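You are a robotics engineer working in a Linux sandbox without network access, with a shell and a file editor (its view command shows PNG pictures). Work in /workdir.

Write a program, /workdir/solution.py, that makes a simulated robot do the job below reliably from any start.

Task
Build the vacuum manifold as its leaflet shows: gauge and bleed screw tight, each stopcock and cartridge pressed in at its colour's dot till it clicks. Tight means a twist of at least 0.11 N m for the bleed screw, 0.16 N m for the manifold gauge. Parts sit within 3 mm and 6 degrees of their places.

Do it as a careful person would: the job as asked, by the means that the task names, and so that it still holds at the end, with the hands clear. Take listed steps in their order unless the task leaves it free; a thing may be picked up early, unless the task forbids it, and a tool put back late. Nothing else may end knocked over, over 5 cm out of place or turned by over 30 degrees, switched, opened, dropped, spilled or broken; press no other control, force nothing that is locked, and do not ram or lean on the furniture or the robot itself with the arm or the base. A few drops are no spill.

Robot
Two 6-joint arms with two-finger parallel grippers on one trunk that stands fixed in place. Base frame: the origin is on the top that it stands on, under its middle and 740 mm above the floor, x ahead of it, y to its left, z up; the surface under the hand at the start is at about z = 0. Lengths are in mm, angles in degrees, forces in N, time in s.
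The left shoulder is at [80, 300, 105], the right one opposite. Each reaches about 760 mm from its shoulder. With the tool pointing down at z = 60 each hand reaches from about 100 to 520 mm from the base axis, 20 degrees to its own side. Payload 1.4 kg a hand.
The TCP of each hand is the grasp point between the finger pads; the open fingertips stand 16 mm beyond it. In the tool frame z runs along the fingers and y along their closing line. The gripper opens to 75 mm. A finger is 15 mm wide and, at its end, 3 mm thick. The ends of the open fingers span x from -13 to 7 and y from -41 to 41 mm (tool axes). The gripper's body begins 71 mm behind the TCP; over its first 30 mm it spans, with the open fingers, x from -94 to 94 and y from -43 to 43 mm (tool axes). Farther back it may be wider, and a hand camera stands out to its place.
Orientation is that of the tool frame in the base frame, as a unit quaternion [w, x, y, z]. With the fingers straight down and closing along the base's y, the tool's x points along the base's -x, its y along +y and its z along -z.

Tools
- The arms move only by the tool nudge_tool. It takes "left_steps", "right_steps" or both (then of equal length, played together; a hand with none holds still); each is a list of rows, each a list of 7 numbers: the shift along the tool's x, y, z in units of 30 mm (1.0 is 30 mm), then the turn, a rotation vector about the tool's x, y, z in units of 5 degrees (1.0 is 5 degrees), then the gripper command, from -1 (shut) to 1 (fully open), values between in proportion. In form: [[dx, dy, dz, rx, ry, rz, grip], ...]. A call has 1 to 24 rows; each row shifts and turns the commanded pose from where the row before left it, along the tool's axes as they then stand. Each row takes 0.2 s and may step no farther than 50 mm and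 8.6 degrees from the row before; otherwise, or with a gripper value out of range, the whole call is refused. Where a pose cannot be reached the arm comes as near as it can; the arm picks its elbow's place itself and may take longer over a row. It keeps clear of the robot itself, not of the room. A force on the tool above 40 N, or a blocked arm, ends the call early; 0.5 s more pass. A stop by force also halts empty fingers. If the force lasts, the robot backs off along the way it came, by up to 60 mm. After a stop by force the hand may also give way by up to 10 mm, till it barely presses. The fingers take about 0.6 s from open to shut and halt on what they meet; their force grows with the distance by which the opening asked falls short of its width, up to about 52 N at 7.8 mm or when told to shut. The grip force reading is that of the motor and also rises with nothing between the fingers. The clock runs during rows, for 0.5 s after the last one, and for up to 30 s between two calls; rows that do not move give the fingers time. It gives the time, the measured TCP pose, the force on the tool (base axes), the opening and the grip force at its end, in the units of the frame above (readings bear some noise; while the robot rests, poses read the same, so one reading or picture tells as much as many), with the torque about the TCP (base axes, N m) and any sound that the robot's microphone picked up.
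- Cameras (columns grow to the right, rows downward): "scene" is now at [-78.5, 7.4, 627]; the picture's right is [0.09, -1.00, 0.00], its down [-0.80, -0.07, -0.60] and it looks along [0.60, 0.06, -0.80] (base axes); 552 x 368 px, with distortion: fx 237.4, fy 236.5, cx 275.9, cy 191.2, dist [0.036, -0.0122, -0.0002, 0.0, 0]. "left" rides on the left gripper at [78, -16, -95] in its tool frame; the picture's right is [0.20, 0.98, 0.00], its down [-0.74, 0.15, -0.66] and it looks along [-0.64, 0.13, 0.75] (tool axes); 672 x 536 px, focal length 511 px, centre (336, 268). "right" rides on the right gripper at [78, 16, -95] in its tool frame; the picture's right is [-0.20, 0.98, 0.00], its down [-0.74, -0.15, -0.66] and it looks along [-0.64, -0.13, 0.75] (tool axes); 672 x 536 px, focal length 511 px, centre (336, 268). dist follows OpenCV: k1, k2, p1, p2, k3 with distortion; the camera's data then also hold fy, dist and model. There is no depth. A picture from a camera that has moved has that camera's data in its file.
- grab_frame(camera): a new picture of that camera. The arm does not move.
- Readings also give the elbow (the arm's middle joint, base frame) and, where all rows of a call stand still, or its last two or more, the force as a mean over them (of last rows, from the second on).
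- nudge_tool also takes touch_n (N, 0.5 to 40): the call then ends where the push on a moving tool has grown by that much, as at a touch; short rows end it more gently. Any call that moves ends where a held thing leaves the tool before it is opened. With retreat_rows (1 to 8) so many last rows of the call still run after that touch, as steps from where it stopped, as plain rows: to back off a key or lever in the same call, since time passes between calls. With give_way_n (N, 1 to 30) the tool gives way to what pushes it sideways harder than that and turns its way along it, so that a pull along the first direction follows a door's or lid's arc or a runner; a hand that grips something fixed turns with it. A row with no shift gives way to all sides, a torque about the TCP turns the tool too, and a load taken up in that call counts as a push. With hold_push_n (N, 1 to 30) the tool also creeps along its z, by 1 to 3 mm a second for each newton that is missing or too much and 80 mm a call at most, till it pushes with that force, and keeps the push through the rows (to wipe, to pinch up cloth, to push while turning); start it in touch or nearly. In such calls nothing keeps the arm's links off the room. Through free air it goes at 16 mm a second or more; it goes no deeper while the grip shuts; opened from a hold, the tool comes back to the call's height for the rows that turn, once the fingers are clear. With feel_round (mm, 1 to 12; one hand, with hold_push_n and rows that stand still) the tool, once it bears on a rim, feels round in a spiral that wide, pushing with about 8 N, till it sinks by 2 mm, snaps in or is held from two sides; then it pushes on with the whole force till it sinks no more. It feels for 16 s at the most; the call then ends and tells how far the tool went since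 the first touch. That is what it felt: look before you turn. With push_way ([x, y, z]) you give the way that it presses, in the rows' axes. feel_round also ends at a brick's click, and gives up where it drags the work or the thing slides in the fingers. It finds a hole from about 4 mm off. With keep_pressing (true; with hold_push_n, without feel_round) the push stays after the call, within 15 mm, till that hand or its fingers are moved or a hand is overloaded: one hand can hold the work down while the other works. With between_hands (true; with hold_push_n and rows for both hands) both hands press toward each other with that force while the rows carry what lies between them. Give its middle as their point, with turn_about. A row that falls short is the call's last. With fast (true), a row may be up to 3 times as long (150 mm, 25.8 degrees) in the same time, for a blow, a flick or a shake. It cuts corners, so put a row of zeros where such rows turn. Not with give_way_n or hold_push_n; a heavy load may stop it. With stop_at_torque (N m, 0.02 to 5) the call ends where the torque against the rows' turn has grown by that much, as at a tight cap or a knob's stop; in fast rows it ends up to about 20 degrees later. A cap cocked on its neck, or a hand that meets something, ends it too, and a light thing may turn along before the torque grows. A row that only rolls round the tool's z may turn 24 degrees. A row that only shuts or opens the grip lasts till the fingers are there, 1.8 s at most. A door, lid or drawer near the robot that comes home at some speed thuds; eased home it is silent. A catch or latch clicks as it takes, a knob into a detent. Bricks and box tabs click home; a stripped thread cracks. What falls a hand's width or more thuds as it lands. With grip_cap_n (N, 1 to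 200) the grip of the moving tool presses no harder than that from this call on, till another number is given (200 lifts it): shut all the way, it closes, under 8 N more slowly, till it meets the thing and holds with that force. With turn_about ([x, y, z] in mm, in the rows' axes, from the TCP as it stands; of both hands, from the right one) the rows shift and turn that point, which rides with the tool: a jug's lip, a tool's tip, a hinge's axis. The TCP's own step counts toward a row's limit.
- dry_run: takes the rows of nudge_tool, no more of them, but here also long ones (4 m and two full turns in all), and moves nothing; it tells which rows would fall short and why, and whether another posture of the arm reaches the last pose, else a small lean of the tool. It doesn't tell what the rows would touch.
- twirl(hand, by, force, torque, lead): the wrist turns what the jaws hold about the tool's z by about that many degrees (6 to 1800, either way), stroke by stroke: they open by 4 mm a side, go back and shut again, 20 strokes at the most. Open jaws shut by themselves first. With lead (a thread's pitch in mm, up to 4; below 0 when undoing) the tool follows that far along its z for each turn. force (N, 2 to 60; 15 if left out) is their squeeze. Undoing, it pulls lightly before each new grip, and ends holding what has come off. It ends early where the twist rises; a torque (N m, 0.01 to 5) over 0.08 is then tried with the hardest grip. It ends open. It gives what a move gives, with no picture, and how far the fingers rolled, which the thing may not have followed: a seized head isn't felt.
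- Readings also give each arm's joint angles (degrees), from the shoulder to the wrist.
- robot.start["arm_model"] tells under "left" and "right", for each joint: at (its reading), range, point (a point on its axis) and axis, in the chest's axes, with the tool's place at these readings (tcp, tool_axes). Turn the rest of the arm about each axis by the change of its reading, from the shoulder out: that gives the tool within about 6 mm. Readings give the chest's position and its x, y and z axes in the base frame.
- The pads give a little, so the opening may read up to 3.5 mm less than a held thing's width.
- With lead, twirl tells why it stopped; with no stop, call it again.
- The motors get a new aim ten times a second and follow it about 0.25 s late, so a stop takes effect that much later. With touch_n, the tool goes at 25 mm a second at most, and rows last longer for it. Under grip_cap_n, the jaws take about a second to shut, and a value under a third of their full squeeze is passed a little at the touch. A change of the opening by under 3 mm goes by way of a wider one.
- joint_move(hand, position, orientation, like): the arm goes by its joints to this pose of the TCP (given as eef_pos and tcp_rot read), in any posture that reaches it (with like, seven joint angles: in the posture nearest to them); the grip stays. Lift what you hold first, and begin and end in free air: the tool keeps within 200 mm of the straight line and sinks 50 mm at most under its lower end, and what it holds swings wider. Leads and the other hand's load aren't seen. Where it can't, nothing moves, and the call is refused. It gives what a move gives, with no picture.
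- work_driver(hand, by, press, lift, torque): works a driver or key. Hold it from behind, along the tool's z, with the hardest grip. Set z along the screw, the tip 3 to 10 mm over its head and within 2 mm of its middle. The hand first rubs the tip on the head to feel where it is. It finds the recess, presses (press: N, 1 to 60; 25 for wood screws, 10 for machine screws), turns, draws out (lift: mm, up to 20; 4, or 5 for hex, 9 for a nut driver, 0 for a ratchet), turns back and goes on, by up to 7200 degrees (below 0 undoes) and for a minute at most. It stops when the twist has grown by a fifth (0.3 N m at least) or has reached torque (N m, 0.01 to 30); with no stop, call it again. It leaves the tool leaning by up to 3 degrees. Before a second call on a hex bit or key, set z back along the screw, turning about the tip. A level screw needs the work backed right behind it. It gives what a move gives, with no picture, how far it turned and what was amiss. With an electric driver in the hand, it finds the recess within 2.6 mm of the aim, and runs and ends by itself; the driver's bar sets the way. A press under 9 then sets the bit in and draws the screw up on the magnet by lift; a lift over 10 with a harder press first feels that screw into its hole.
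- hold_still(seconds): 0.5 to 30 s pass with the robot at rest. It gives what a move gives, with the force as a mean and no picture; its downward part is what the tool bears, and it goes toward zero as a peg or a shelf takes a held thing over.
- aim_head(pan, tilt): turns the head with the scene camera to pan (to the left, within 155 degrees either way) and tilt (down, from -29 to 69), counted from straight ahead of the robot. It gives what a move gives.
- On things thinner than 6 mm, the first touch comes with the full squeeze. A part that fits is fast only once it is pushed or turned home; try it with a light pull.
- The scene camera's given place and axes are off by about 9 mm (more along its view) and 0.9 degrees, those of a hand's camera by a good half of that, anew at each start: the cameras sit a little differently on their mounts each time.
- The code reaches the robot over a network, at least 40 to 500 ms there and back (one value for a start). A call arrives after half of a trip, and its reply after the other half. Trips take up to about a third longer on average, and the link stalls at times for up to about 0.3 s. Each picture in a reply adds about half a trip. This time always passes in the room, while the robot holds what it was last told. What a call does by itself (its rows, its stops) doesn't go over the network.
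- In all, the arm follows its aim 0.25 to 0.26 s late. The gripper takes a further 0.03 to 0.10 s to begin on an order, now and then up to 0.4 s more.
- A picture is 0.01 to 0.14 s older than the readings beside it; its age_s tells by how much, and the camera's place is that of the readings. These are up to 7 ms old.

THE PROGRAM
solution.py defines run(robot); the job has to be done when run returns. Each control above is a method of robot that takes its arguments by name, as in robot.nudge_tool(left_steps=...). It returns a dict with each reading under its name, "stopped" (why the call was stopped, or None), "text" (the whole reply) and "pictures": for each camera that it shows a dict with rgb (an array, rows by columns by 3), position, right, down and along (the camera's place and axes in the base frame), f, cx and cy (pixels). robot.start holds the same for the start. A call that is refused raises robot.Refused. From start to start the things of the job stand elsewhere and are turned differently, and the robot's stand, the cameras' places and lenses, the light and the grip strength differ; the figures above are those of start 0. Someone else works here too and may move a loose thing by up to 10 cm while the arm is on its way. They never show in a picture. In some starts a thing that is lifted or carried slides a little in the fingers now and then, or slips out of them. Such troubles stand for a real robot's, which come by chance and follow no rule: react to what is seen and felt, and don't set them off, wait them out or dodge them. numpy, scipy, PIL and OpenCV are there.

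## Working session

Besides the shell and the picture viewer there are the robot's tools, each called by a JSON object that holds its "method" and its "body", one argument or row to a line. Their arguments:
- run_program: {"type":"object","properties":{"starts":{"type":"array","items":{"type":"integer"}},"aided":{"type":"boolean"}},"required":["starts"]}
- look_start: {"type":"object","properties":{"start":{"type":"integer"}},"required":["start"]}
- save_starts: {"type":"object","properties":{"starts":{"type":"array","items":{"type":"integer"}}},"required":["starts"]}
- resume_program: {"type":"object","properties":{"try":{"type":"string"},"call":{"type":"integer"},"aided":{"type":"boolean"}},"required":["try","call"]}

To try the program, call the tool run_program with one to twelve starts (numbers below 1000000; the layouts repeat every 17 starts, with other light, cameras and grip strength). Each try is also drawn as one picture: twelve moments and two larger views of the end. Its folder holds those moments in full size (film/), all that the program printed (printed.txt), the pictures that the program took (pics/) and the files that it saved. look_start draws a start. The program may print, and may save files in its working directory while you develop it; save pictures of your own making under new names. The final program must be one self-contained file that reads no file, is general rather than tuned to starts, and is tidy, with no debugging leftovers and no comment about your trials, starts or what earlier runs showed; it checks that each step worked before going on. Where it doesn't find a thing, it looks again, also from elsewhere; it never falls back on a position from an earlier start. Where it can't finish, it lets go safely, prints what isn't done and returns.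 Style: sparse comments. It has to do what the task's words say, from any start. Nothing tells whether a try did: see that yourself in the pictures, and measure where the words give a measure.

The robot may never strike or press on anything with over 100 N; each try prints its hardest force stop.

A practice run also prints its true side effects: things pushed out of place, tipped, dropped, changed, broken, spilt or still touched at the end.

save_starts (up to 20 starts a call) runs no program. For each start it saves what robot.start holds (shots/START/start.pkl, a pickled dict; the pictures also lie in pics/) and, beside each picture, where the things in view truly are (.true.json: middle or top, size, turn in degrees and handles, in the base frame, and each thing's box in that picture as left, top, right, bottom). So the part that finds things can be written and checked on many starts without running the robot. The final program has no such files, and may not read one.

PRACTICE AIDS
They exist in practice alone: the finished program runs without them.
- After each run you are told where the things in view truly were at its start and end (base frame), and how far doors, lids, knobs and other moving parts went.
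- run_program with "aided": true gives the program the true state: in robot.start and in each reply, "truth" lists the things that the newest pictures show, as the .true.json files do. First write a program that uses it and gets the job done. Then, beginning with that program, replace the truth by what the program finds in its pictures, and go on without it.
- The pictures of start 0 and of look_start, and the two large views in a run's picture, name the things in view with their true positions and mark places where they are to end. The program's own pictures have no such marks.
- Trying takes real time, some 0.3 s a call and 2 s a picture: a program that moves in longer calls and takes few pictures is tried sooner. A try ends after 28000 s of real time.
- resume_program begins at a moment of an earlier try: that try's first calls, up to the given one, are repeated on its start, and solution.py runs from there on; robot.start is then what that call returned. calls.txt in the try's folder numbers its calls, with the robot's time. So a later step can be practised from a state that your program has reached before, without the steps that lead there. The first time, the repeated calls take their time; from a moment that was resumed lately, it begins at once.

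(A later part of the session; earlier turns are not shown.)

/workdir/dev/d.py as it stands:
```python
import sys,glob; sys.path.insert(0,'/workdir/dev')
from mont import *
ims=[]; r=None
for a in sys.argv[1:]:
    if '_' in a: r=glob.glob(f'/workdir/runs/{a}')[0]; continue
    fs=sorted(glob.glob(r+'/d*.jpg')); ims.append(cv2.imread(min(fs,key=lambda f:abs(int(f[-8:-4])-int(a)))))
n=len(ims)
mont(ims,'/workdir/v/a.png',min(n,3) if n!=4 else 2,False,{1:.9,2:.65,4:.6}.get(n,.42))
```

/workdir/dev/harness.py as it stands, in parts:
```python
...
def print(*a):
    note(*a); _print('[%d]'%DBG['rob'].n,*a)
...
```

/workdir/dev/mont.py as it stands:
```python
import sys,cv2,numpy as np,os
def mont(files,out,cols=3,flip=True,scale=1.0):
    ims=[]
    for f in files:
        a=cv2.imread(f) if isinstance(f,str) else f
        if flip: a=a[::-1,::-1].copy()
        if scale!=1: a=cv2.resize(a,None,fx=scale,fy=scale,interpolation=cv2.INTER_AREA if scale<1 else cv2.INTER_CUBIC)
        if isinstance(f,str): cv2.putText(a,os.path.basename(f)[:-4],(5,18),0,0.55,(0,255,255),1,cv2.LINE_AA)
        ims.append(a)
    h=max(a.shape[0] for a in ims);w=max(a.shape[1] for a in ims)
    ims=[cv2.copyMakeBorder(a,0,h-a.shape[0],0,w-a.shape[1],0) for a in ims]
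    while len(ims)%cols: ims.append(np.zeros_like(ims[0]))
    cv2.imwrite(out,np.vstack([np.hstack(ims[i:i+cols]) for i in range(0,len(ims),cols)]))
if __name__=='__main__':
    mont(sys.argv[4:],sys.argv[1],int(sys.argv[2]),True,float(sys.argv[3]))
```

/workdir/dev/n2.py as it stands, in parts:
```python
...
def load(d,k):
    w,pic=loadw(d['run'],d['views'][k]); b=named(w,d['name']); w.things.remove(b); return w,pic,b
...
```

{"method": "run_program", "body": {
  "starts": [36,62,68,69,71,72,73,74,76,77],
  "aided": true
}}

```text
start 36: the program ran to its end; ended at 1576 s after 643 calls; force stops 0; side effects: none; picture: runs/022_start36/film.png
truly, at the start (base frame, mm): manifold base middle [260.0, 24.0, 9.0], turned -91.0 degrees; vial insert middle [159.0, -46.0, 9.0], turned -71.0 degrees; amber vial middle [302.0, 333.0, 32.0], turned -88.0 degrees; amber vial middle [304.0, 281.0, 32.0], turned -88.0 degrees; amber vial middle [350.0, 335.0, 32.0], turned -88.0 degrees; amber vial middle [352.0, 283.0, 32.0], turned -88.0 degrees; manifold chamber middle [460.0, 10.0, 37.0], turned -87.0 degrees; manifold lid middle [367.0, 80.0, 9.0], turned -85.0 degrees; bleed screw middle [238.0, 331.0, 26.0], turned -88.0 degrees; manifold gauge middle [240.0, 279.0, 33.0], turned -88.0 degrees; red stopcock middle [270.0, -219.0, 31.0], turned -110.0 degrees; yellow stopcock middle [187.0, -189.0, 31.0], turned -110.0 degrees; green stopcock middle [311.0, -234.0, 31.0], turned -110.0 degrees; blue stopcock middle [228.0, -204.0, 31.0], turned -110.0 degrees; red cartridge middle [216.0, -251.0, 40.0], turned -110.0 degrees; yellow cartridge middle [299.0, -281.0, 40.0], turned -110.0 degrees
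truly, at the end (base frame, mm): manifold base middle [260.0, 24.0, 9.0], turned -91.0 degrees; vial insert middle [262.0, 69.0, 20.0], turned -91.0 degrees; manifold chamber middle [260.0, 23.0, 48.0], turned -92.0 degrees; manifold lid middle [260.0, 23.0, 87.0], turned -92.0 degrees; bleed screw middle [258.0, -26.0, 99.0], turned 148.0 degrees; manifold gauge middle [257.0, -75.0, 107.0], turned 179.0 degrees; red stopcock middle [258.0, 122.0, 98.0], turned -91.0 degrees; yellow stopcock middle [257.0, 86.0, 98.0], turned -91.0 degrees; green stopcock middle [256.0, 50.0, 98.0], turned -92.0 degrees; blue stopcock middle [255.0, 14.0, 98.0], turned -91.0 degrees; red cartridge middle [262.0, 122.0, 148.0], turned -120.0 degrees; yellow cartridge middle [261.0, 86.0, 148.0], turned -31.0 degrees; green cartridge middle [261.0, 50.0, 148.0], turned -122.0 degrees; blue cartridge middle [261.0, 14.0, 148.0], turned 0.0 degrees; vial stand middle [295.0, 307.0, 11.0], turned -88.0 degrees; cartridge stand middle [245.0, -236.0, 14.0], turned -110.0 degrees
[643] all done

start 62: the program ran to its end; ended at 1396 s after 625 calls; force stops 0; side effects: none; picture: runs/022_start62/film.png
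truly, at the start (base frame, mm): manifold base middle [268.0, 9.0, 9.0], turned -88.0 degrees; vial insert middle [122.0, 12.0, 9.0], turned -107.0 degrees; amber vial middle [370.0, 277.0, 32.0], turned -120.0 degrees; amber vial middle [344.0, 232.0, 32.0], turned -120.0 degrees; amber vial middle [411.0, 253.0, 32.0], turned -120.0 degrees; amber vial middle [385.0, 208.0, 32.0], turned -120.0 degrees; manifold chamber middle [444.0, -83.0, 37.0], turned -93.0 degrees; manifold lid middle [362.0, 20.0, 9.0], turned -90.0 degrees; bleed screw middle [314.0, 309.0, 26.0], turned -120.0 degrees; manifold gauge middle [288.0, 264.0, 33.0], turned -120.0 degrees; red stopcock middle [318.0, -185.0, 31.0], turned -88.0 degrees; yellow stopcock middle [230.0, -188.0, 31.0], turned -88.0 degrees; green stopcock middle [362.0, -183.0, 31.0], turned -88.0 degrees; blue stopcock middle [274.0, -186.0, 31.0], turned -88.0 degrees; red cartridge middle [281.0, -234.0, 40.0], turned -88.0 degrees; yellow cartridge middle [368.0, -230.0, 40.0], turned -88.0 degrees
truly, at the end (base frame, mm): manifold base middle [268.0, 9.0, 9.0], turned -88.0 degrees; vial insert middle [267.0, 54.0, 20.0], turned -88.0 degrees; manifold chamber middle [268.0, 8.0, 48.0], turned -88.0 degrees; manifold lid middle [268.0, 8.0, 87.0], turned -89.0 degrees; bleed screw middle [269.0, -41.0, 99.0], turned 140.0 degrees; manifold gauge middle [270.0, -90.0, 107.0], turned -179.0 degrees; red stopcock middle [261.0, 107.0, 98.0], turned -88.0 degrees; yellow stopcock middle [262.0, 71.0, 98.0], turned -89.0 degrees; green stopcock middle [263.0, 35.0, 98.0], turned -88.0 degrees; blue stopcock middle [263.0, -1.0, 98.0], turned -88.0 degrees; red cartridge middle [265.0, 107.0, 148.0], turned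 -28.0 degrees; yellow cartridge middle [266.0, 71.0, 148.0], turned -28.0 degrees; green cartridge middle [267.0, 35.0, 148.0], turned 13.0 degrees; blue cartridge middle [269.0, -1.0, 148.0], turned -18.0 degrees; vial stand middle [350.0, 259.0, 11.0], turned -120.0 degrees; cartridge stand middle [302.0, -209.0, 14.0], turned -88.0 degrees
[625] all done

start 68: the program ran to its end; ended at 2086 s after 664 calls; force stops 0; side effects: vm gauge is still touched; picture: runs/022_start68/film.png
truly, at the start (base frame, mm): manifold base middle [305.0, -50.0, 9.0], turned -85.0 degrees; vial insert middle [210.0, -82.0, 9.0], turned -96.0 degrees; amber vial middle [286.0, 241.0, 32.0], turned -87.0 degrees; amber vial middle [289.0, 189.0, 32.0], turned -87.0 degrees; amber vial middle [334.0, 244.0, 32.0], turned -87.0 degrees; amber vial middle [336.0, 192.0, 32.0], turned -87.0 degrees; manifold chamber middle [515.0, 83.0, 37.0], turned -86.0 degrees; manifold lid middle [428.0, 7.0, 9.0], turned -89.0 degrees; bleed screw middle [222.0, 238.0, 26.0], turned -87.0 degrees; manifold gauge middle [225.0, 186.0, 33.0], turned -87.0 degrees; red stopcock middle [375.0, -288.0, 31.0], turned -114.0 degrees; yellow stopcock middle [295.0, -251.0, 31.0], turned -114.0 degrees; green stopcock middle [415.0, -306.0, 31.0], turned -114.0 degrees; blue stopcock middle [335.0, -270.0, 31.0], turned -114.0 degrees; red cartridge middle [319.0, -315.0, 40.0], turned -114.0 degrees; yellow cartridge middle [399.0, -351.0, 40.0], turned -114.0 degrees
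truly, at the end (base frame, mm): manifold base middle [305.0, -50.0, 9.0], turned -85.0 degrees; vial insert middle [302.0, -5.0, 20.0], turned -85.0 degrees; amber vial middle [304.0, -22.0, 39.0], turned -155.0 degrees; amber vial middle [306.0, -58.0, 39.0], turned -125.0 degrees; amber vial middle [298.0, 49.0, 39.0], turned -155.0 degrees; amber vial middle [300.0, 14.0, 39.0], turned -145.0 degrees; manifold chamber middle [305.0, -50.0, 48.0], turned -86.0 degrees; manifold lid middle [312.0, -254.0, 108.0], turned 99.0 degrees; bleed screw middle [305.0, -207.0, 124.0], turned 119.0 degrees; manifold gauge middle [297.0, -160.0, 140.0], turned -98.0 degrees; yellow stopcock middle [295.0, -251.0, 31.0], turned -114.0 degrees; green stopcock middle [415.0, -306.0, 31.0], turned -114.0 degrees; red cartridge middle [319.0, -315.0, 40.0], turned -114.0 degrees; yellow cartridge middle [399.0, -351.0, 40.0], turned -114.0 degrees; green cartridge middle [279.0, -297.0, 40.0], turned -114.0 degrees; cartridge stand middle [349.0, -302.0, 14.0], turned -114.0 degrees
[437] the left arm cannot reach [ 294. -153.  145.]; trying again
[452] the lid is not where it was; trying again
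[468] the left arm cannot reach [ 291. -155.  136.]; trying again
[477] the left arm cannot reach [ 288. -161.  153.]; trying again
[549] the lid is not where it was; trying again
[563] the lid is not where it was; trying again
[644] the lid is not where it was; trying again
[658] the lid is not where it was; trying again
[661] ENDED Trouble('the gauge could not be fitted')

start 69: the program ran to its end; ended at 1404 s after 622 calls; force stops 0; side effects: none; picture: runs/022_start69/film.png
truly, at the start (base frame, mm): manifold base middle [295.0, -52.0, 9.0], turned -91.0 degrees; vial insert middle [185.0, -59.0, 9.0], turned -79.0 degrees; amber vial middle [280.0, 239.0, 32.0], turned -126.0 degrees; amber vial middle [250.0, 197.0, 32.0], turned -126.0 degrees; amber vial middle [319.0, 211.0, 32.0], turned -126.0 degrees; amber vial middle [289.0, 169.0, 32.0], turned -126.0 degrees; manifold chamber middle [499.0, -116.0, 37.0], turned -91.0 degrees; manifold lid middle [395.0, -51.0, 9.0], turned -86.0 degrees; bleed screw middle [228.0, 276.0, 26.0], turned -126.0 degrees; manifold gauge middle [198.0, 234.0, 33.0], turned -126.0 degrees; red stopcock middle [345.0, -290.0, 31.0], turned -102.0 degrees; yellow stopcock middle [259.0, -271.0, 31.0], turned -102.0 degrees; green stopcock middle [387.0, -299.0, 31.0], turned -102.0 degrees; blue stopcock middle [302.0, -280.0, 31.0], turned -102.0 degrees; red cartridge middle [296.0, -328.0, 40.0], turned -102.0 degrees; yellow cartridge middle [382.0, -347.0, 40.0], turned -102.0 degrees
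truly, at the end (base frame, mm): manifold base middle [294.0, -52.0, 9.0], turned -91.0 degrees; vial insert middle [296.0, -6.0, 20.0], turned -91.0 degrees; manifold chamber middle [294.0, -52.0, 48.0], turned -91.0 degrees; manifold lid middle [295.0, -53.0, 87.0], turned -91.0 degrees; bleed screw middle [294.0, -102.0, 99.0], turned 138.0 degrees; manifold gauge middle [292.0, -151.0, 107.0], turned 119.0 degrees; red stopcock middle [292.0, 46.0, 98.0], turned -91.0 degrees; yellow stopcock middle [291.0, 10.0, 98.0], turned -90.0 degrees; green stopcock middle [291.0, -26.0, 98.0], turned -91.0 degrees; blue stopcock middle [290.0, -62.0, 98.0], turned -90.0 degrees; red cartridge middle [297.0, 46.0, 148.0], turned -50.0 degrees; yellow cartridge middle [296.0, 10.0, 148.0], turned 0.0 degrees; green cartridge middle [295.0, -26.0, 148.0], turned 30.0 degrees; blue cartridge middle [295.0, -61.0, 148.0], turned 0.0 degrees; cartridge stand middle [322.0, -309.0, 14.0], turned -102.0 degrees; vial stand middle [259.0, 222.0, 11.0], turned -126.0 degrees
[622] all done

start 71: the program ran to its end; ended at 1504 s after 642 calls; force stops 0; side effects: none; picture: runs/022_start71/film.png
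truly, at the start (base frame, mm): manifold base middle [297.0, 13.0, 9.0], turned -89.0 degrees; vial insert middle [170.0, -12.0, 9.0], turned -85.0 degrees; amber vial middle [330.0, 324.0, 32.0], turned -63.0 degrees; amber vial middle [354.0, 277.0, 32.0], turned -63.0 degrees; amber vial middle [373.0, 345.0, 32.0], turned -63.0 degrees; amber vial middle [397.0, 299.0, 32.0], turned -63.0 degrees; manifold chamber middle [504.0, 15.0, 37.0], turned -87.0 degrees; manifold lid middle [405.0, 11.0, 9.0], turned -98.0 degrees; bleed screw middle [273.0, 295.0, 26.0], turned -63.0 degrees; manifold gauge middle [297.0, 248.0, 33.0], turned -63.0 degrees; red stopcock middle [317.0, -232.0, 31.0], turned -75.0 degrees; yellow stopcock middle [232.0, -255.0, 31.0], turned -75.0 degrees; green stopcock middle [359.0, -221.0, 31.0], turned -75.0 degrees; blue stopcock middle [274.0, -244.0, 31.0], turned -75.0 degrees; red cartridge middle [291.0, -289.0, 40.0], turned -75.0 degrees; yellow cartridge middle [376.0, -266.0, 40.0], turned -75.0 degrees
truly, at the end (base frame, mm): manifold base middle [297.0, 12.0, 9.0], turned -89.0 degrees; vial insert middle [297.0, 58.0, 20.0], turned -89.0 degrees; amber vial middle [298.0, 40.0, 39.0], turned -179.0 degrees; amber vial middle [297.0, 113.0, 39.0], turned -19.0 degrees; amber vial middle [297.0, 77.0, 39.0], turned -149.0 degrees; manifold chamber middle [297.0, 12.0, 48.0], turned -90.0 degrees; manifold lid middle [297.0, 12.0, 87.0], turned -90.0 degrees; bleed screw middle [297.0, -37.0, 99.0], turned -60.0 degrees; manifold gauge middle [298.0, -86.0, 107.0], turned -110.0 degrees; red stopcock middle [292.0, 111.0, 98.0], turned -89.0 degrees; yellow stopcock middle [292.0, 75.0, 98.0], turned -88.0 degrees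; green stopcock middle [292.0, 39.0, 98.0], turned -90.0 degrees; blue stopcock middle [293.0, 3.0, 98.0], turned -89.0 degrees; red cartridge middle [296.0, 111.0, 148.0], turned -10.0 degrees; yellow cartridge middle [297.0, 75.0, 148.0], turned 13.0 degrees; green cartridge middle [298.0, 39.0, 148.0], turned 60.0 degrees
[642] all done

start 72: the program ran to its end; ended at 1413 s after 641 calls; force stops 0; side effects: none; picture: runs/022_start72/film.png
truly, at the start (base frame, mm): manifold base middle [305.0, -53.0, 9.0], turned -87.0 degrees; vial insert middle [197.0, -2.0, 9.0], turned -93.0 degrees; amber vial middle [358.0, 229.0, 32.0], turned -85.0 degrees; amber vial middle [362.0, 177.0, 32.0], turned -85.0 degrees; amber vial middle [406.0, 232.0, 32.0], turned -85.0 degrees; amber vial middle [410.0, 181.0, 32.0], turned -85.0 degrees; manifold chamber middle [520.0, -112.0, 37.0], turned -93.0 degrees; manifold lid middle [412.0, -8.0, 9.0], turned -93.0 degrees; bleed screw middle [294.0, 223.0, 26.0], turned -85.0 degrees; manifold gauge middle [299.0, 172.0, 33.0], turned -85.0 degrees; red stopcock middle [331.0, -252.0, 31.0], turned -75.0 degrees; yellow stopcock middle [246.0, -275.0, 31.0], turned -75.0 degrees; green stopcock middle [373.0, -240.0, 31.0], turned -75.0 degrees; blue stopcock middle [288.0, -263.0, 31.0], turned -75.0 degrees; red cartridge middle [305.0, -309.0, 40.0], turned -75.0 degrees; yellow cartridge middle [390.0, -285.0, 40.0], turned -75.0 degrees
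truly, at the end (base frame, mm): manifold base middle [305.0, -53.0, 9.0], turned -87.0 degrees; vial insert middle [302.0, -8.0, 20.0], turned -87.0 degrees; manifold chamber middle [305.0, -52.0, 48.0], turned -87.0 degrees; manifold lid middle [304.0, -52.0, 87.0], turned -87.0 degrees; bleed screw middle [307.0, -101.0, 99.0], turned -67.0 degrees; manifold gauge middle [309.0, -150.0, 107.0], turned -116.0 degrees; red stopcock middle [295.0, 47.0, 98.0], turned -87.0 degrees; yellow stopcock middle [297.0, 11.0, 98.0], turned -86.0 degrees; green stopcock middle [298.0, -25.0, 98.0], turned -87.0 degrees; blue stopcock middle [300.0, -61.0, 98.0], turned -85.0 degrees; red cartridge middle [299.0, 47.0, 148.0], turned -17.0 degrees; yellow cartridge middle [301.0, 11.0, 148.0], turned 4.0 degrees; green cartridge middle [303.0, -25.0, 148.0], turned 44.0 degrees; blue cartridge middle [305.0, -61.0, 148.0], turned 15.0 degrees; cartridge stand middle [320.0, -280.0, 14.0], turned -75.0 degrees; white wiper roller middle [406.0, 387.0, 33.0], turned -90.0 degrees
[641] all done

start 73: the program ran to its end; ended at 1408 s after 622 calls; force stops 0; side effects: none; picture: runs/022_start73/film.png
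truly, at the start (base frame, mm): manifold base middle [314.0, 25.0, 9.0], turned -91.0 degrees; vial insert middle [197.0, -3.0, 9.0], turned -81.0 degrees; amber vial middle [315.0, 282.0, 32.0], turned -121.0 degrees; amber vial middle [288.0, 237.0, 32.0], turned -121.0 degrees; amber vial middle [356.0, 257.0, 32.0], turned -121.0 degrees; amber vial middle [329.0, 212.0, 32.0], turned -121.0 degrees; manifold chamber middle [498.0, -30.0, 37.0], turned -84.0 degrees; manifold lid middle [412.0, 20.0, 9.0], turned -90.0 degrees; bleed screw middle [260.0, 314.0, 26.0], turned -121.0 degrees; manifold gauge middle [233.0, 270.0, 33.0], turned -121.0 degrees; red stopcock middle [329.0, -241.0, 31.0], turned -104.0 degrees; yellow stopcock middle [243.0, -219.0, 31.0], turned -104.0 degrees; green stopcock middle [371.0, -252.0, 31.0], turned -104.0 degrees; blue stopcock middle [286.0, -230.0, 31.0], turned -104.0 degrees; red cartridge middle [278.0, -278.0, 40.0], turned -104.0 degrees; yellow cartridge middle [364.0, -299.0, 40.0], turned -104.0 degrees
truly, at the end (base frame, mm): manifold base middle [314.0, 25.0, 9.0], turned -91.0 degrees; vial insert middle [315.0, 70.0, 20.0], turned -91.0 degrees; amber vial middle [315.0, 53.0, 39.0], turned 179.0 degrees; amber vial middle [314.0, 17.0, 39.0], turned -141.0 degrees; amber vial middle [317.0, 125.0, 39.0], turned 149.0 degrees; amber vial middle [315.0, 89.0, 39.0], turned -51.0 degrees; manifold chamber middle [314.0, 25.0, 48.0], turned -91.0 degrees; manifold lid middle [314.0, 25.0, 87.0], turned -91.0 degrees; bleed screw middle [312.0, -24.0, 99.0], turned 159.0 degrees; manifold gauge middle [311.0, -73.0, 107.0], turned -111.0 degrees; red stopcock middle [311.0, 124.0, 98.0], turned -91.0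 degrees; yellow stopcock middle [310.0, 88.0, 98.0], turned -91.0 degrees; green stopcock middle [310.0, 52.0, 98.0], turned -91.0 degrees; blue stopcock middle [309.0, 16.0, 98.0], turned -91.0 degrees; red cartridge middle [316.0, 124.0, 148.0], turned -11.0 degrees; yellow cartridge middle [316.0, 88.0, 148.0], turned -30.0 degrees
[622] all done

start 74: the program ran to its end; ended at 1483 s after 637 calls; force stops 0; side effects: none; picture: runs/022_start74/film.png
truly, at the start (base frame, mm): manifold base middle [313.0, 14.0, 9.0], turned -91.0 degrees; vial insert middle [196.0, 54.0, 9.0], turned -77.0 degrees; amber vial middle [434.0, 281.0, 32.0], turned -100.0 degrees; amber vial middle [425.0, 230.0, 32.0], turned -100.0 degrees; amber vial middle [481.0, 273.0, 32.0], turned -100.0 degrees; amber vial middle [472.0, 221.0, 32.0], turned -100.0 degrees; manifold chamber middle [502.0, 56.0, 37.0], turned -95.0 degrees; manifold lid middle [405.0, -36.0, 9.0], turned -91.0 degrees; bleed screw middle [371.0, 292.0, 26.0], turned -100.0 degrees; manifold gauge middle [362.0, 241.0, 33.0], turned -100.0 degrees; red stopcock middle [365.0, -218.0, 31.0], turned -92.0 degrees; yellow stopcock middle [277.0, -216.0, 31.0], turned -92.0 degrees; green stopcock middle [408.0, -219.0, 31.0], turned -92.0 degrees; blue stopcock middle [321.0, -217.0, 31.0], turned -92.0 degrees; red cartridge middle [324.0, -265.0, 40.0], turned -92.0 degrees; yellow cartridge middle [412.0, -267.0, 40.0], turned -92.0 degrees
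truly, at the end (base frame, mm): manifold base middle [313.0, 15.0, 9.0], turned -91.0 degrees; vial insert middle [314.0, 60.0, 20.0], turned -90.0 degrees; amber vial middle [315.0, 42.0, 39.0], turned 168.0 degrees; amber vial middle [314.0, 6.0, 39.0], turned -130.0 degrees; amber vial middle [314.0, 114.0, 39.0], turned 169.0 degrees; amber vial middle [314.0, 79.0, 39.0], turned 169.0 degrees; manifold chamber middle [313.0, 15.0, 48.0], turned -91.0 degrees; manifold lid middle [313.0, 15.0, 87.0], turned -91.0 degrees; bleed screw middle [312.0, -34.0, 99.0], turned 149.0 degrees; manifold gauge middle [312.0, -83.0, 107.0], turned -141.0 degrees; red stopcock middle [311.0, 114.0, 98.0], turned -91.0 degrees; yellow stopcock middle [310.0, 78.0, 98.0], turned -91.0 degrees; green stopcock middle [309.0, 42.0, 98.0], turned -91.0 degrees; blue stopcock middle [309.0, 6.0, 98.0], turned -91.0 degrees; red cartridge middle [315.0, 114.0, 148.0], turned -40.0 degrees; yellow cartridge middle [314.0, 78.0, 148.0], turned -20.0 degrees
[637] all done

start 76: the program ran to its end; ended at 1437 s after 645 calls; force stops 0; side effects: none; picture: runs/022_start76/film.png
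truly, at the start (base frame, mm): manifold base middle [300.0, -24.0, 9.0], turned -91.0 degrees; vial insert middle [182.0, -5.0, 9.0], turned -62.0 degrees; amber vial middle [258.0, 247.0, 32.0], turned -79.0 degrees; amber vial middle [268.0, 196.0, 32.0], turned -79.0 degrees; amber vial middle [305.0, 256.0, 32.0], turned -79.0 degrees; amber vial middle [315.0, 205.0, 32.0], turned -79.0 degrees; manifold chamber middle [517.0, -30.0, 37.0], turned -92.0 degrees; manifold lid middle [411.0, -3.0, 9.0], turned -87.0 degrees; bleed screw middle [195.0, 234.0, 26.0], turned -79.0 degrees; manifold gauge middle [205.0, 183.0, 33.0], turned -79.0 degrees; red stopcock middle [339.0, -227.0, 31.0], turned -107.0 degrees; yellow stopcock middle [255.0, -200.0, 31.0], turned -107.0 degrees; green stopcock middle [381.0, -240.0, 31.0], turned -107.0 degrees; blue stopcock middle [297.0, -213.0, 31.0], turned -107.0 degrees; red cartridge middle [287.0, -261.0, 40.0], turned -107.0 degrees; yellow cartridge middle [371.0, -287.0, 40.0], turned -107.0 degrees
truly, at the end (base frame, mm): manifold base middle [300.0, -24.0, 9.0], turned -91.0 degrees; vial insert middle [301.0, 21.0, 20.0], turned -91.0 degrees; amber vial middle [301.0, 2.0, 39.0], turned 179.0 degrees; amber vial middle [299.0, -32.0, 39.0], turned -111.0 degrees; amber vial middle [302.0, 75.0, 39.0], turned -161.0 degrees; amber vial middle [301.0, 39.0, 39.0], turned -151.0 degrees; manifold chamber middle [300.0, -25.0, 48.0], turned -91.0 degrees; manifold lid middle [300.0, -25.0, 87.0], turned -91.0 degrees; bleed screw middle [298.0, -74.0, 99.0], turned -32.0 degrees; manifold gauge middle [297.0, -123.0, 107.0], turned -151.0 degrees; red stopcock middle [297.0, 74.0, 98.0], turned -91.0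 degrees; yellow stopcock middle [297.0, 38.0, 98.0], turned -91.0 degrees; green stopcock middle [296.0, 2.0, 98.0], turned -91.0 degrees; blue stopcock middle [295.0, -34.0, 98.0], turned -92.0 degrees; red cartridge middle [302.0, 74.0, 148.0], turned -51.0 degrees; yellow cartridge middle [301.0, 38.0, 148.0], turned -21.0 degrees
[645] all done

start 77: the program ran to its end; ended at 1413 s after 634 calls; force stops 0; side effects: none; picture: runs/022_start77/film.png
truly, at the start (base frame, mm): manifold base middle [317.0, -37.0, 9.0], turned -88.0 degrees; vial insert middle [205.0, -82.0, 9.0], turned -60.0 degrees; amber vial middle [303.0, 233.0, 32.0], turned -105.0 degrees; amber vial middle [289.0, 183.0, 32.0], turned -105.0 degrees; amber vial middle [349.0, 220.0, 32.0], turned -105.0 degrees; amber vial middle [336.0, 170.0, 32.0], turned -105.0 degrees; manifold chamber middle [512.0, -43.0, 37.0], turned -81.0 degrees; manifold lid middle [412.0, -30.0, 9.0], turned -90.0 degrees; bleed screw middle [241.0, 250.0, 26.0], turned -105.0 degrees; manifold gauge middle [227.0, 200.0, 33.0], turned -105.0 degrees; red stopcock middle [492.0, -220.0, 31.0], turned -92.0 degrees; yellow stopcock middle [404.0, -218.0, 31.0], turned -92.0 degrees; green stopcock middle [536.0, -221.0, 31.0], turned -92.0 degrees; blue stopcock middle [448.0, -219.0, 31.0], turned -92.0 degrees; red cartridge middle [451.0, -267.0, 40.0], turned -92.0 degrees; yellow cartridge middle [539.0, -269.0, 40.0], turned -92.0 degrees
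truly, at the end (base frame, mm): manifold base middle [317.0, -37.0, 9.0], turned -88.0 degrees; vial insert middle [316.0, 9.0, 20.0], turned -88.0 degrees; amber vial middle [317.0, -45.0, 39.0], turned -127.0 degrees; manifold chamber middle [317.0, -37.0, 48.0], turned -89.0 degrees; manifold lid middle [318.0, -37.0, 87.0], turned -89.0 degrees; bleed screw middle [319.0, -86.0, 99.0], turned -68.0 degrees; manifold gauge middle [320.0, -135.0, 107.0], turned -178.0 degrees; red stopcock middle [311.0, 62.0, 98.0], turned -88.0 degrees; yellow stopcock middle [312.0, 26.0, 98.0], turned -89.0 degrees; green stopcock middle [313.0, -10.0, 98.0], turned -89.0 degrees; blue stopcock middle [314.0, -46.0, 98.0], turned -89.0 degrees; red cartridge middle [315.0, 62.0, 148.0], turned -39.0 degrees; yellow cartridge middle [316.0, 26.0, 148.0], turned -9.0 degrees; green cartridge middle [317.0, -10.0, 148.0], turned -9.0 degrees; blue cartridge middle [318.0, -46.0, 148.0], turned 1.0 degrees; vial stand middle [288.0, 210.0, 11.0], turned -105.0 degrees
[634] all done
```

```bash
cd /workdir; sed -n '/== lid/,$p' runs/022_start68/notes.txt | cut -c1-220 | head -90
```

```text
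== lid call 209 1075s cpu 161
  [210] plan left cost 20 [-5.1  0.  24.9] [ 0.3  0.  -1. ] False
  [212] route 42 0.3
  [215] pic 215 chamber 0.42 n22 s13 BAD
  [219] before grip [-0.5 -0.9 -0.8 -0.2 -0.1  0.1]
  [222] pic 222 chamber 0.38 n23 s20 BAD
  [222] in hand [-0.3  0.1 -0.1 -0.   0.1  0.1] 57.7
  [222] route 29 -0.7
  [225] pic 225 chamber 0.00 n0 s0 BAD; chamber 0.00 n0 s0 BAD; chamber 0.00 n0 s0 BAD
  [228] pic 228 chamber 0.64 n126 s37 BAD
  [230] pic 230 chamber 0.00 n0 s0 BAD; chamber 0.00 n0 s0 BAD; chamber 0.00 n0 s0 BAD
  [231] pic 231 chamber 0.61 n113 s39 BAD
  [231] hover [-0.8 -0.2 -2.2 -0.3  0.7  0.2] [-1.6, 1.1, -2.5] False
  [233] down [ 0.5 -0.3  1.8 -0.4  0.  -0. ] [0.8, -1.4, -1.5] False
  [234] pressed 4 [ 0.3 -0.1  0.6 -0.5  0.1 -0. ] [0.6, -1.7, -0.8] False
  [238] left at [ 0.  -0.1  0.1  0.6  0.2 -0. ] True
== screw call 238 1174s cpu 176
  [239] plan left cost 20 [-5.4 -1.4 28. ] [ 0.3  0.1 -0.9] False
  [244] pic 244 base 0.42 n36 s1 BAD; lid 0.51 n41 s3 BAD
  [246] pic 246 base 0.44 n31 s1 BAD
  [250] before grip [-0.9  0.  -1.2 -0.4  0.3  0.2]
  [253] in hand [-0.   0.  -1.2 -0.9  2.5  0.2] 20.5
  [259] hover [ 0.8  0.6  6.6  0.8  0.2 -0.1] [-0.3, 0.1, -1.2] False
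  [261] hover [ 0.2 -0.6  3.3  0.5  0.8 -0. ] [0.7, -2.3, -0.1] False
  [262] down [-0.5  0.2  1.7 -0.4 -0.3 -0.2] [0.6, -2.2, 1.0] False
  [263] pressed 4 [-0.8  0.   0.3 -0.3  0.  -0.2] [-0.9, 0.1, 3.5] False
  [267] left at [-0.   0.1  0.6  0.  -0.2 -0. ] True
  [274] wrench right 0 24.1
  [277] stroke 21.0 [-0.3, 0.6, 1.2] [0.05, -0.08, 0.02] [-0.5 -0.2 -1.9 -0.1  0.4  0.6]
  [281] stroke 20.7 [1.2, 0.9, 0.2] [0.09, -0.02, 0.03] [ 0.5 -1.5 -2.  -0.3  0.   0.5]
  [285] stroke 20.8 [1.1, 1.3, 1.6] [0.05, 0.06, 0.04] [-0.5 -0.8 -2.5 -0.4 -0.1  0.3]
  [289] stroke 21.2 [0.7, 0.9, 0.1] [0.06, 0.02, 0.01] [-2.4  0.1 -1.9 -0.2  0.   0.2]
  [293] stroke 20.8 [0.5, 0.5, 0.4] [0.06, 0.0, 0.04] [-0.5 -1.1 -1.6 -0.6 -0.5  0.3]
  [297] stroke 21.0 [0.9, 1.8, 1.3] [-0.06, 0.06, 0.03] [-2.1  0.1 -0.9 -0.1 -0.3  0.4]
  [301] stroke 21.0 [0.9, 0.0, 0.3] [0.09, 0.04, 0.03] [-0.4 -1.6 -2.1 -0.8 -0.6  0.4]
  [305] stroke 21.1 [0.1, 0.1, 0.1] [-0.03, 0.02, 0.0] [-1.7 -1.  -3.1 -0.4 -0.6  0.1]
  [309] stroke 20.8 [1.7, 0.5, 2.0] [-0.13, 0.08, 0.06] [-2.2 -1.3 -1.9 -0.5 -1.   0.2]
  [313] stroke 20.7 [2.1, 0.6, -0.6] [0.02, 0.04, 0.07] [-2.2 -0.5 -2.1 -0.4 -0.6  0. ]
  [317] stroke 20.7 [1.2, 0.9, 1.3] [-0.06, 0.05, 0.02] [-1.  -2.1 -2.9 -0.7 -1.1  0. ]
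  [321] stroke 20.4 [2.4, 0.6, -0.1] [0.01, 0.07, 0.04] [-1.4 -1.1 -2.2 -0.7 -0.9 -0. ]
  [325] stroke 20.7 [-0.1, 0.6, -0.2] [-0.15, 0.05, 0.03] [-1.8 -1.7 -2.3 -0.6 -1.4  0. ]
  [329] <nudge_tool> stopped in row 19 (right hand): the torque grew by the amount asked; the commanded pose is now the measured one
  [329] stroke 20.8 [-0.4, -0.9, -0.2] [0.01, 0.04, -0.06] [-1.3 -1.4 -2.5 -0.5 -1.1 34.5]
  [333] <nudge_tool> stopped in row 9 (right hand): the torque grew by the amount asked; the commanded pose is now the measured one
  [333] twist False -30.2 -30.2 [-0.06, 0.03, 0.01]
  [334] hold 0.9 [0.05, -0.03, 0.4]
  [335] hold 0.1 [0.05, -0.1, 0.47]
  [338] left at [-0.3  0.2 -0.2 -0.  -0.1 -0. ] True
== gauge call 338 1762s cpu 192
  [339] plan left cost 23 [-0.  -6.6 38.4] [ 0.   0.5 -0.9] False
  [348] before grip [-0.3 -0.7 -1.2  0.2 -0.2 -0.1]
  [351] in hand [-0.  -1.1 -1.1 -0.  -0.3 -0.1] 40.9
  [353] route 33 -0.9
  [359] pic 359 lid 0.63 n55 s56 BAD
  [359] hover [ 0.9  1.9 -1.4  1.2 -0.6  0.8] [0.8, -2.4, -0.1] False
  [361] hover [ 1.4 -2.3  6.4  0.   0.3 -0.2] [0.0, -1.4, -2.1] False
  [363] hover [ 3.9 -2.9  7.  -0.1 -0.4 -0.3] [0.4, -2.8, 0.9] False
  [365] hover [ 1.1 -3.3  6.5 -0.   0.  -0.5] [0.8, -0.6, -1.0] False
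  [366] down [ 0.2 -1.7  5.9 -0.7 -0.6 -0. ] [-0.1, 0.3, -0.9] False
  [367] pressed 3.5 [ 0.3 -2.2  5.2 -0.8 -0.2 -0.1] [-1.3, 0.9, 1.9] False
  [371] pic 371 lid 0.32 n37 s16 BAD; lid 0.72 n68 s60 BAD
  [371] hover [ 1.4  1.4 -0.9  1.7 -2.  -0.7] [0.5, -0.4, -2.6] False
  [374] hover [ 3.5 -2.7  7.  -0.1  0.5 -0.3] [1.1, -1.4, -0.7] False
  [376] hover [-0.5 -3.4  7.2  0.2  0.6 -0.3] [-0.9, -0.4, -3.0] False
  [378] hover [ 3.8 -3.4  6.7  0.1  0.  -0.3] [-0.7, -0.1, -2.7] False
  [379] down [-1.1 -0.8  6.  -0.4 -0.8  0. ] [0.5, -2.4, 1.6] False
  [380] pressed 3.5 [-1.3 -2.1  5.6 -0.7 -0.1  0.1] [-0.9, 0.8, 2.3] False
  [384] pic 384 lid 0.46 n37 s42 BAD; lid 0.67 n59 s77 BAD
  [384] hover [ 1.   2.  -0.8  1.7 -1.7 -0.4] [1.7, -2.1, -0.6] False
  [387] hover [-0.3 -3.5  6.9 -0.3  0.9  0.2] [0.4, -2.0, 0.0] False
  [389] hover [ 3.5 -3.6  7.   0.5  0.2 -0.3] [-0.2, 0.4, -1.5] False
  [391] hover [ 3.3 -2.9  7.1  0.3  0.1 -0.5] [0.4, -1.6, -0.3] False
  [392] down [ 1.2 -0.9  6.8 -0.3 -1.   0. ] [2.0, -2.9, 1.8] False
  [393] pressed 3.5 [ 0.8 -2.   6.7 -0.6 -0.3  0. ] [-0.4, 1.7, 0.4] False
  [397] pic 397 lid 0.40 n32 s36 BAD; lid 0.76 n72 s73 BAD
  [397] hover [ 0.7  0.8 -0.8  1.9 -1.9 -0.8] [-0.2, -0.6, -1.1] False
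  [400] hover [ 4.5 -2.1  7.1  0.1 -0.3  0.1] [1.6, -3.0, -0.3] False
  [402] hover [ 4.1 -1.6  7.1  0.6 -0.1 -0.3] [1.1, -2.2, 0.0] False
  [404] hover [ 2.5 -1.5  6.8  0.5  0.  -0.3] [-0.6, -0.7, -1.1] False
  [405] down [ 2.6 -0.1  6.8 -0.1 -1.1 -0.3] [1.0, -2.9, 1.6] False
  [406] pressed 3.5 [ 2.1 -1.   6.3 -0.3 -0.5 -0.3] [-0.8, 0.9, 0.3] False
  [410] pic 410 lid 0.29 n37 s1 BAD; lid 0.76 n74 s67 BAD
  [410] hover [ 2.7  2.1 -1.3  2.  -1.6 -0.6] [1.5, -1.9, -0.5] False
  [413] hover [ 2.9 -2.6  7.  -0.1  0.3  0.3] [0.1, -1.1, -1.7] False
  [415] hover [ 1.5 -2.4  7.2  0.5  0.3 -0.3] [0.7, -1.8, -1.0] False
  [417] hover [ 3.4 -1.7  6.8  0.3 -0.1 -0.4] [1.0, -2.4, 0.6] False
  [418] down [ 1.4 -1.7  6.7 -0.2 -1.1 -0.3] [0.0, -2.6, 3.9] False
  [419] pressed 3.5 [ 1.1 -1.9  6.7 -0.5 -0.2 -0.1] [0.1, 1.4, -0.7] False
  [423] pic 423 lid 0.18 n28 s1 BAD; lid 0.74 n72 s69 BAD
  [423] hover [-0.1  2.4 -0.8  1.9 -1.7 -0.5] [1.2, -3.4, 0.4] False
```

View /workdir/runs/022_start68/film.png

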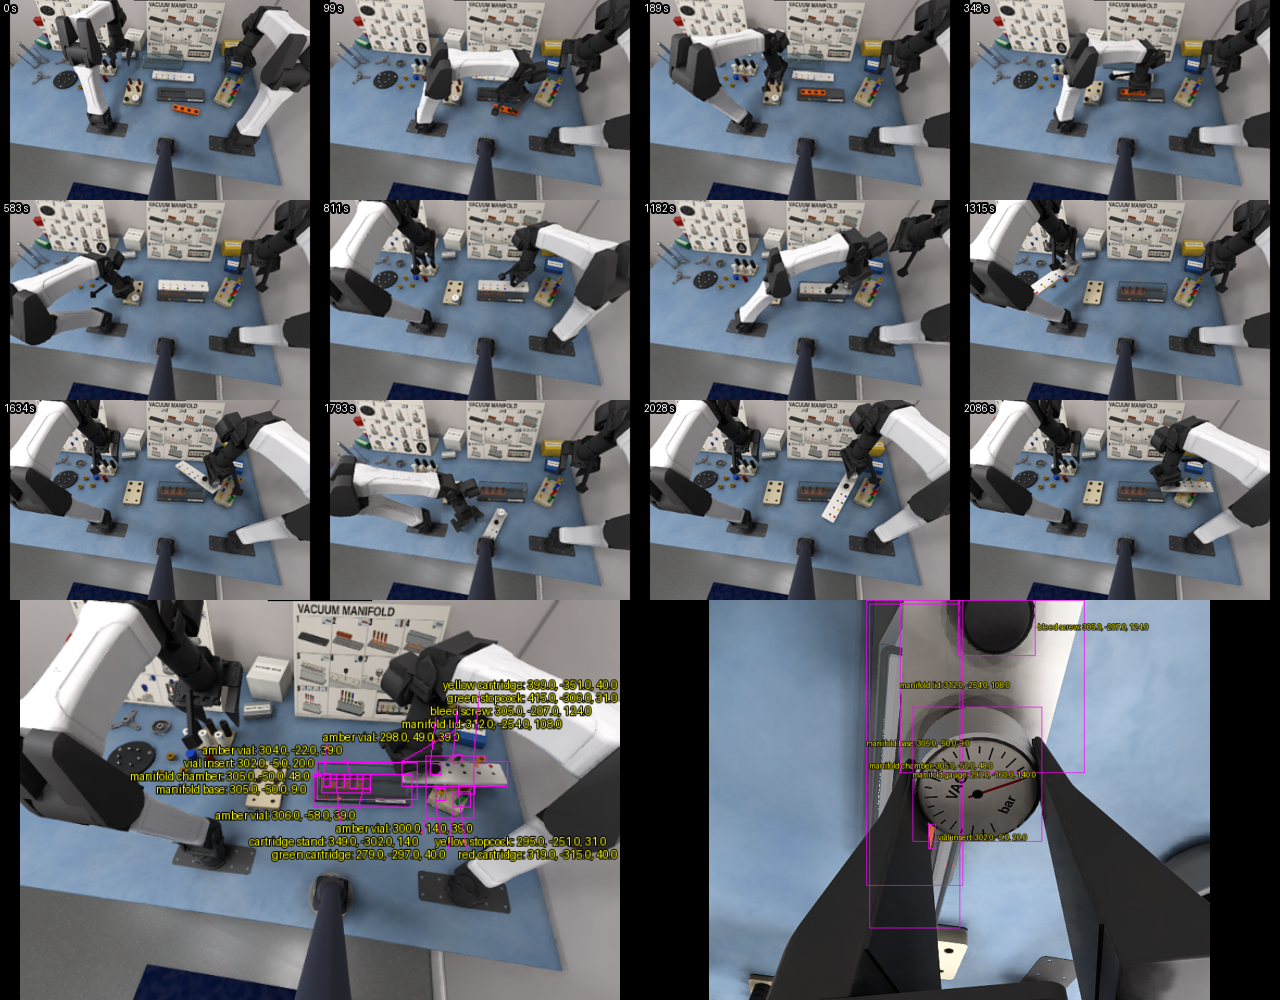

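```bash
cd /workdir; ls runs/022_start68/d03[4-7]*.jpg | sed 's/.*d0//; s/.jpg//' | tr '\n' ' '; python dev/d.py 022_start68 351 356 359 371; python - <<'E'
import pickle,numpy as np
np.set_printoptions(precision=1,suppress=True,linewidth=200)
log,AIMS,FIT=pickle.load(open('/workdir/runs/022_start68/log.pkl','rb'))
for a in AIMS:
    if 350<=a[0]<=372: print(a[0],a[1],a[3],a[4][:3],a[8])
for n,name,k,r in log:
    if 350<=n<=372 and r.get('truth'):
        print(n,[(t['name'][-5:],t['centre'],t['tilt']) for t in r['truth'] if t['name'] in('manifold gauge','manifold lid')])
for f in FIT:
    if 350<=f[0]<=372: print(f[0],f[2],'%.2f %d/%d s%.0f'%f[3:7],f[7])
E
```

```text
344 346 351 356 359 371 350 left [ 48.  -33.3 140.4  49.7 110.9  45.7] [-0.8 -0.4 -1.3] [225.4 187.5  33.2]
352 right [-4.7 -9.9 93.8 53.4 86.5 -2.5] [-1.   0.8 -1.5] None
353 right [-4.7 -9.5 93.7 53.2 86.5 -2.5] [-0.9  0.2 -0.7] None
354 left [61.6 36.9 50.1 58.7 90.7  4.6] [-1.5  2.4 -1.6] [ 318.5 -149.6  115.8]
355 left [61.7 36.9 50.  58.7 90.7  4.6] [-0.2 -0.9  0.1] [ 317.4 -150.7  116.2]
357 left [63.  37.1 51.1 58.7 93.1  4.4] [ 0.7  0.2 -0.3] [ 314.4 -149.3  108.1]
358 left [61.9 36.6 55.4 55.7 91.3  4.8] [ 0.8 -2.4 -0.1] [ 314.  -147.5   91.1]
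360 left [63.  40.5 46.2 63.3 92.2  4.3] [-0.8  1.1 -2.2] [ 310.2 -148.    99.2]
361 left [62.  38.2 51.1 59.2 90.3  4.2] [ 0.  -1.4 -2.1] [ 310.4 -149.7   96.6]
362 left [63.  39.  49.  61.2 91.8  3.9] [-1.7  2.6 -4.3] [ 309.1 -148.1   99.2]
363 left [62.  37.8 51.8 58.2 89.9  4.4] [ 0.4 -2.8  0.9] [ 309.9 -152.2   97.2]
364 left [62.8 39.3 48.6 61.6 91.9  4.2] [-1.5  2.4 -4.5] [ 310.3 -147.3   99. ]
365 left [62.  37.3 52.7 58.1 90.1  4.1] [ 0.8 -0.6 -1. ] [ 309.3 -149.4   96.7]
366 left [61.4 36.8 53.8 57.3 89.2  4.4] [-0.1  0.3 -0.9] [ 310.8 -148.4   96.1]
367 left [61.7 37.3 53.1 57.9 89.4  4.4] [-1.3  0.9  1.9] [ 310.3 -148.5   95.4]
368 left [62.1 39.4 48.8 61.2 89.9  4.4] [-1.   1.5 -3.3] [ 310.1 -148.7   97.5]
369 left [63.  39.5 47.9 61.6 92.6  4. ] [ 0.5 -1.3 -2.5] [ 312.5 -148.7  100.8]
370 left [62.1 37.6 52.1 58.5 90.5  4.4] [ 0.5 -0.4 -2.6] [ 309.9 -149.5   97.4]
372 left [63.2 45.7 34.5 71.3 91.9  5. ] [ 0.6  0.5 -2.8] [ 306.8 -150.6  106.9]
350 [('d lid', [305.0, -50.0, 87.0], 0), ('gauge', [223.0, 188.0, 53.0], 0)]
351 [('d lid', [305.0, -50.0, 87.0], 0), ('gauge', [223.0, 188.0, 53.0], 0)]
352 [('d lid', [305.0, -50.0, 87.0], 0), ('gauge', [224.0, 188.0, 54.0], 0)]
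353 [('d lid', [305.0, -50.0, 87.0], 0), ('gauge', [224.0, 187.0, 54.0], 0)]
354 [('d lid', [305.0, -50.0, 87.0], 0), ('gauge', [318.0, -150.0, 137.0], 0)]
355 [('d lid', [305.0, -50.0, 87.0], 0), ('gauge', [317.0, -151.0, 137.0], 0)]
356 [('d lid', [305.0, -50.0, 87.0], 0), ('gauge', [317.0, -151.0, 137.0], 0)]
357 [('d lid', [305.0, -50.0, 87.0], 0), ('gauge', [312.0, -150.0, 129.0], 2)]
358 [('d lid', [305.0, -50.0, 88.0], 1), ('gauge', [313.0, -148.0, 111.0], 1)]
359 [('d lid', [305.0, -50.0, 88.0], 1), ('gauge', [313.0, -148.0, 111.0], 1)]
360 [('d lid', [302.0, -50.0, 101.0], 3), ('gauge', [308.0, -149.0, 121.0], 3)]
361 [('d lid', [303.0, -52.0, 95.0], 1), ('gauge', [309.0, -150.0, 118.0], 1)]
362 [('d lid', [302.0, -50.0, 100.0], 2), ('gauge', [307.0, -149.0, 121.0], 2)]
363 [('d lid', [303.0, -55.0, 94.0], 1), ('gauge', [308.0, -153.0, 119.0], 1)]
364 [('d lid', [303.0, -50.0, 99.0], 2), ('gauge', [309.0, -148.0, 120.0], 2)]
365 [('d lid', [302.0, -52.0, 94.0], 1), ('gauge', [308.0, -150.0, 118.0], 1)]
366 [('d lid', [303.0, -51.0, 93.0], 1), ('gauge', [310.0, -149.0, 118.0], 1)]
367 [('d lid', [303.0, -51.0, 93.0], 2), ('gauge', [310.0, -149.0, 118.0], 1)]
368 [('d lid', [302.0, -51.0, 96.0], 2), ('gauge', [309.0, -149.0, 118.0], 2)]
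369 [('d lid', [304.0, -51.0, 100.0], 2), ('gauge', [310.0, -150.0, 121.0], 2)]
370 [('d lid', [302.0, -52.0, 94.0], 1), ('gauge', [308.0, -150.0, 118.0], 1)]
371 [('d lid', [302.0, -52.0, 94.0], 1), ('gauge', [308.0, -150.0, 118.0], 1)]
372 [('d lid', [298.0, -52.0, 110.0], 4), ('gauge', [305.0, -152.0, 129.0], 4)]
351 base 0.94 53/58 s1 True
351 left tray 0.96 50/52 s2 True
351 gauge 0.85 74/86 s1 True
356 right tray 0.91 575/673 s1 True
356 lid 0.85 57/75 s31 True
356 gauge 0.87 74/87 s7 True
359 right tray 0.91 456/524 s3 True
359 lid 0.63 55/100 s56 False
359 gauge 0.83 67/81 s16 True
359 lid 0.74 73/100 s12 True
371 right tray 0.86 410/500 s4 True
371 lid 0.32 37/102 s16 False
371 gauge 0.83 70/85 s4 True
371 lid 0.72 68/97 s60 False
371 lid 0.84 80/98 s12 True
```

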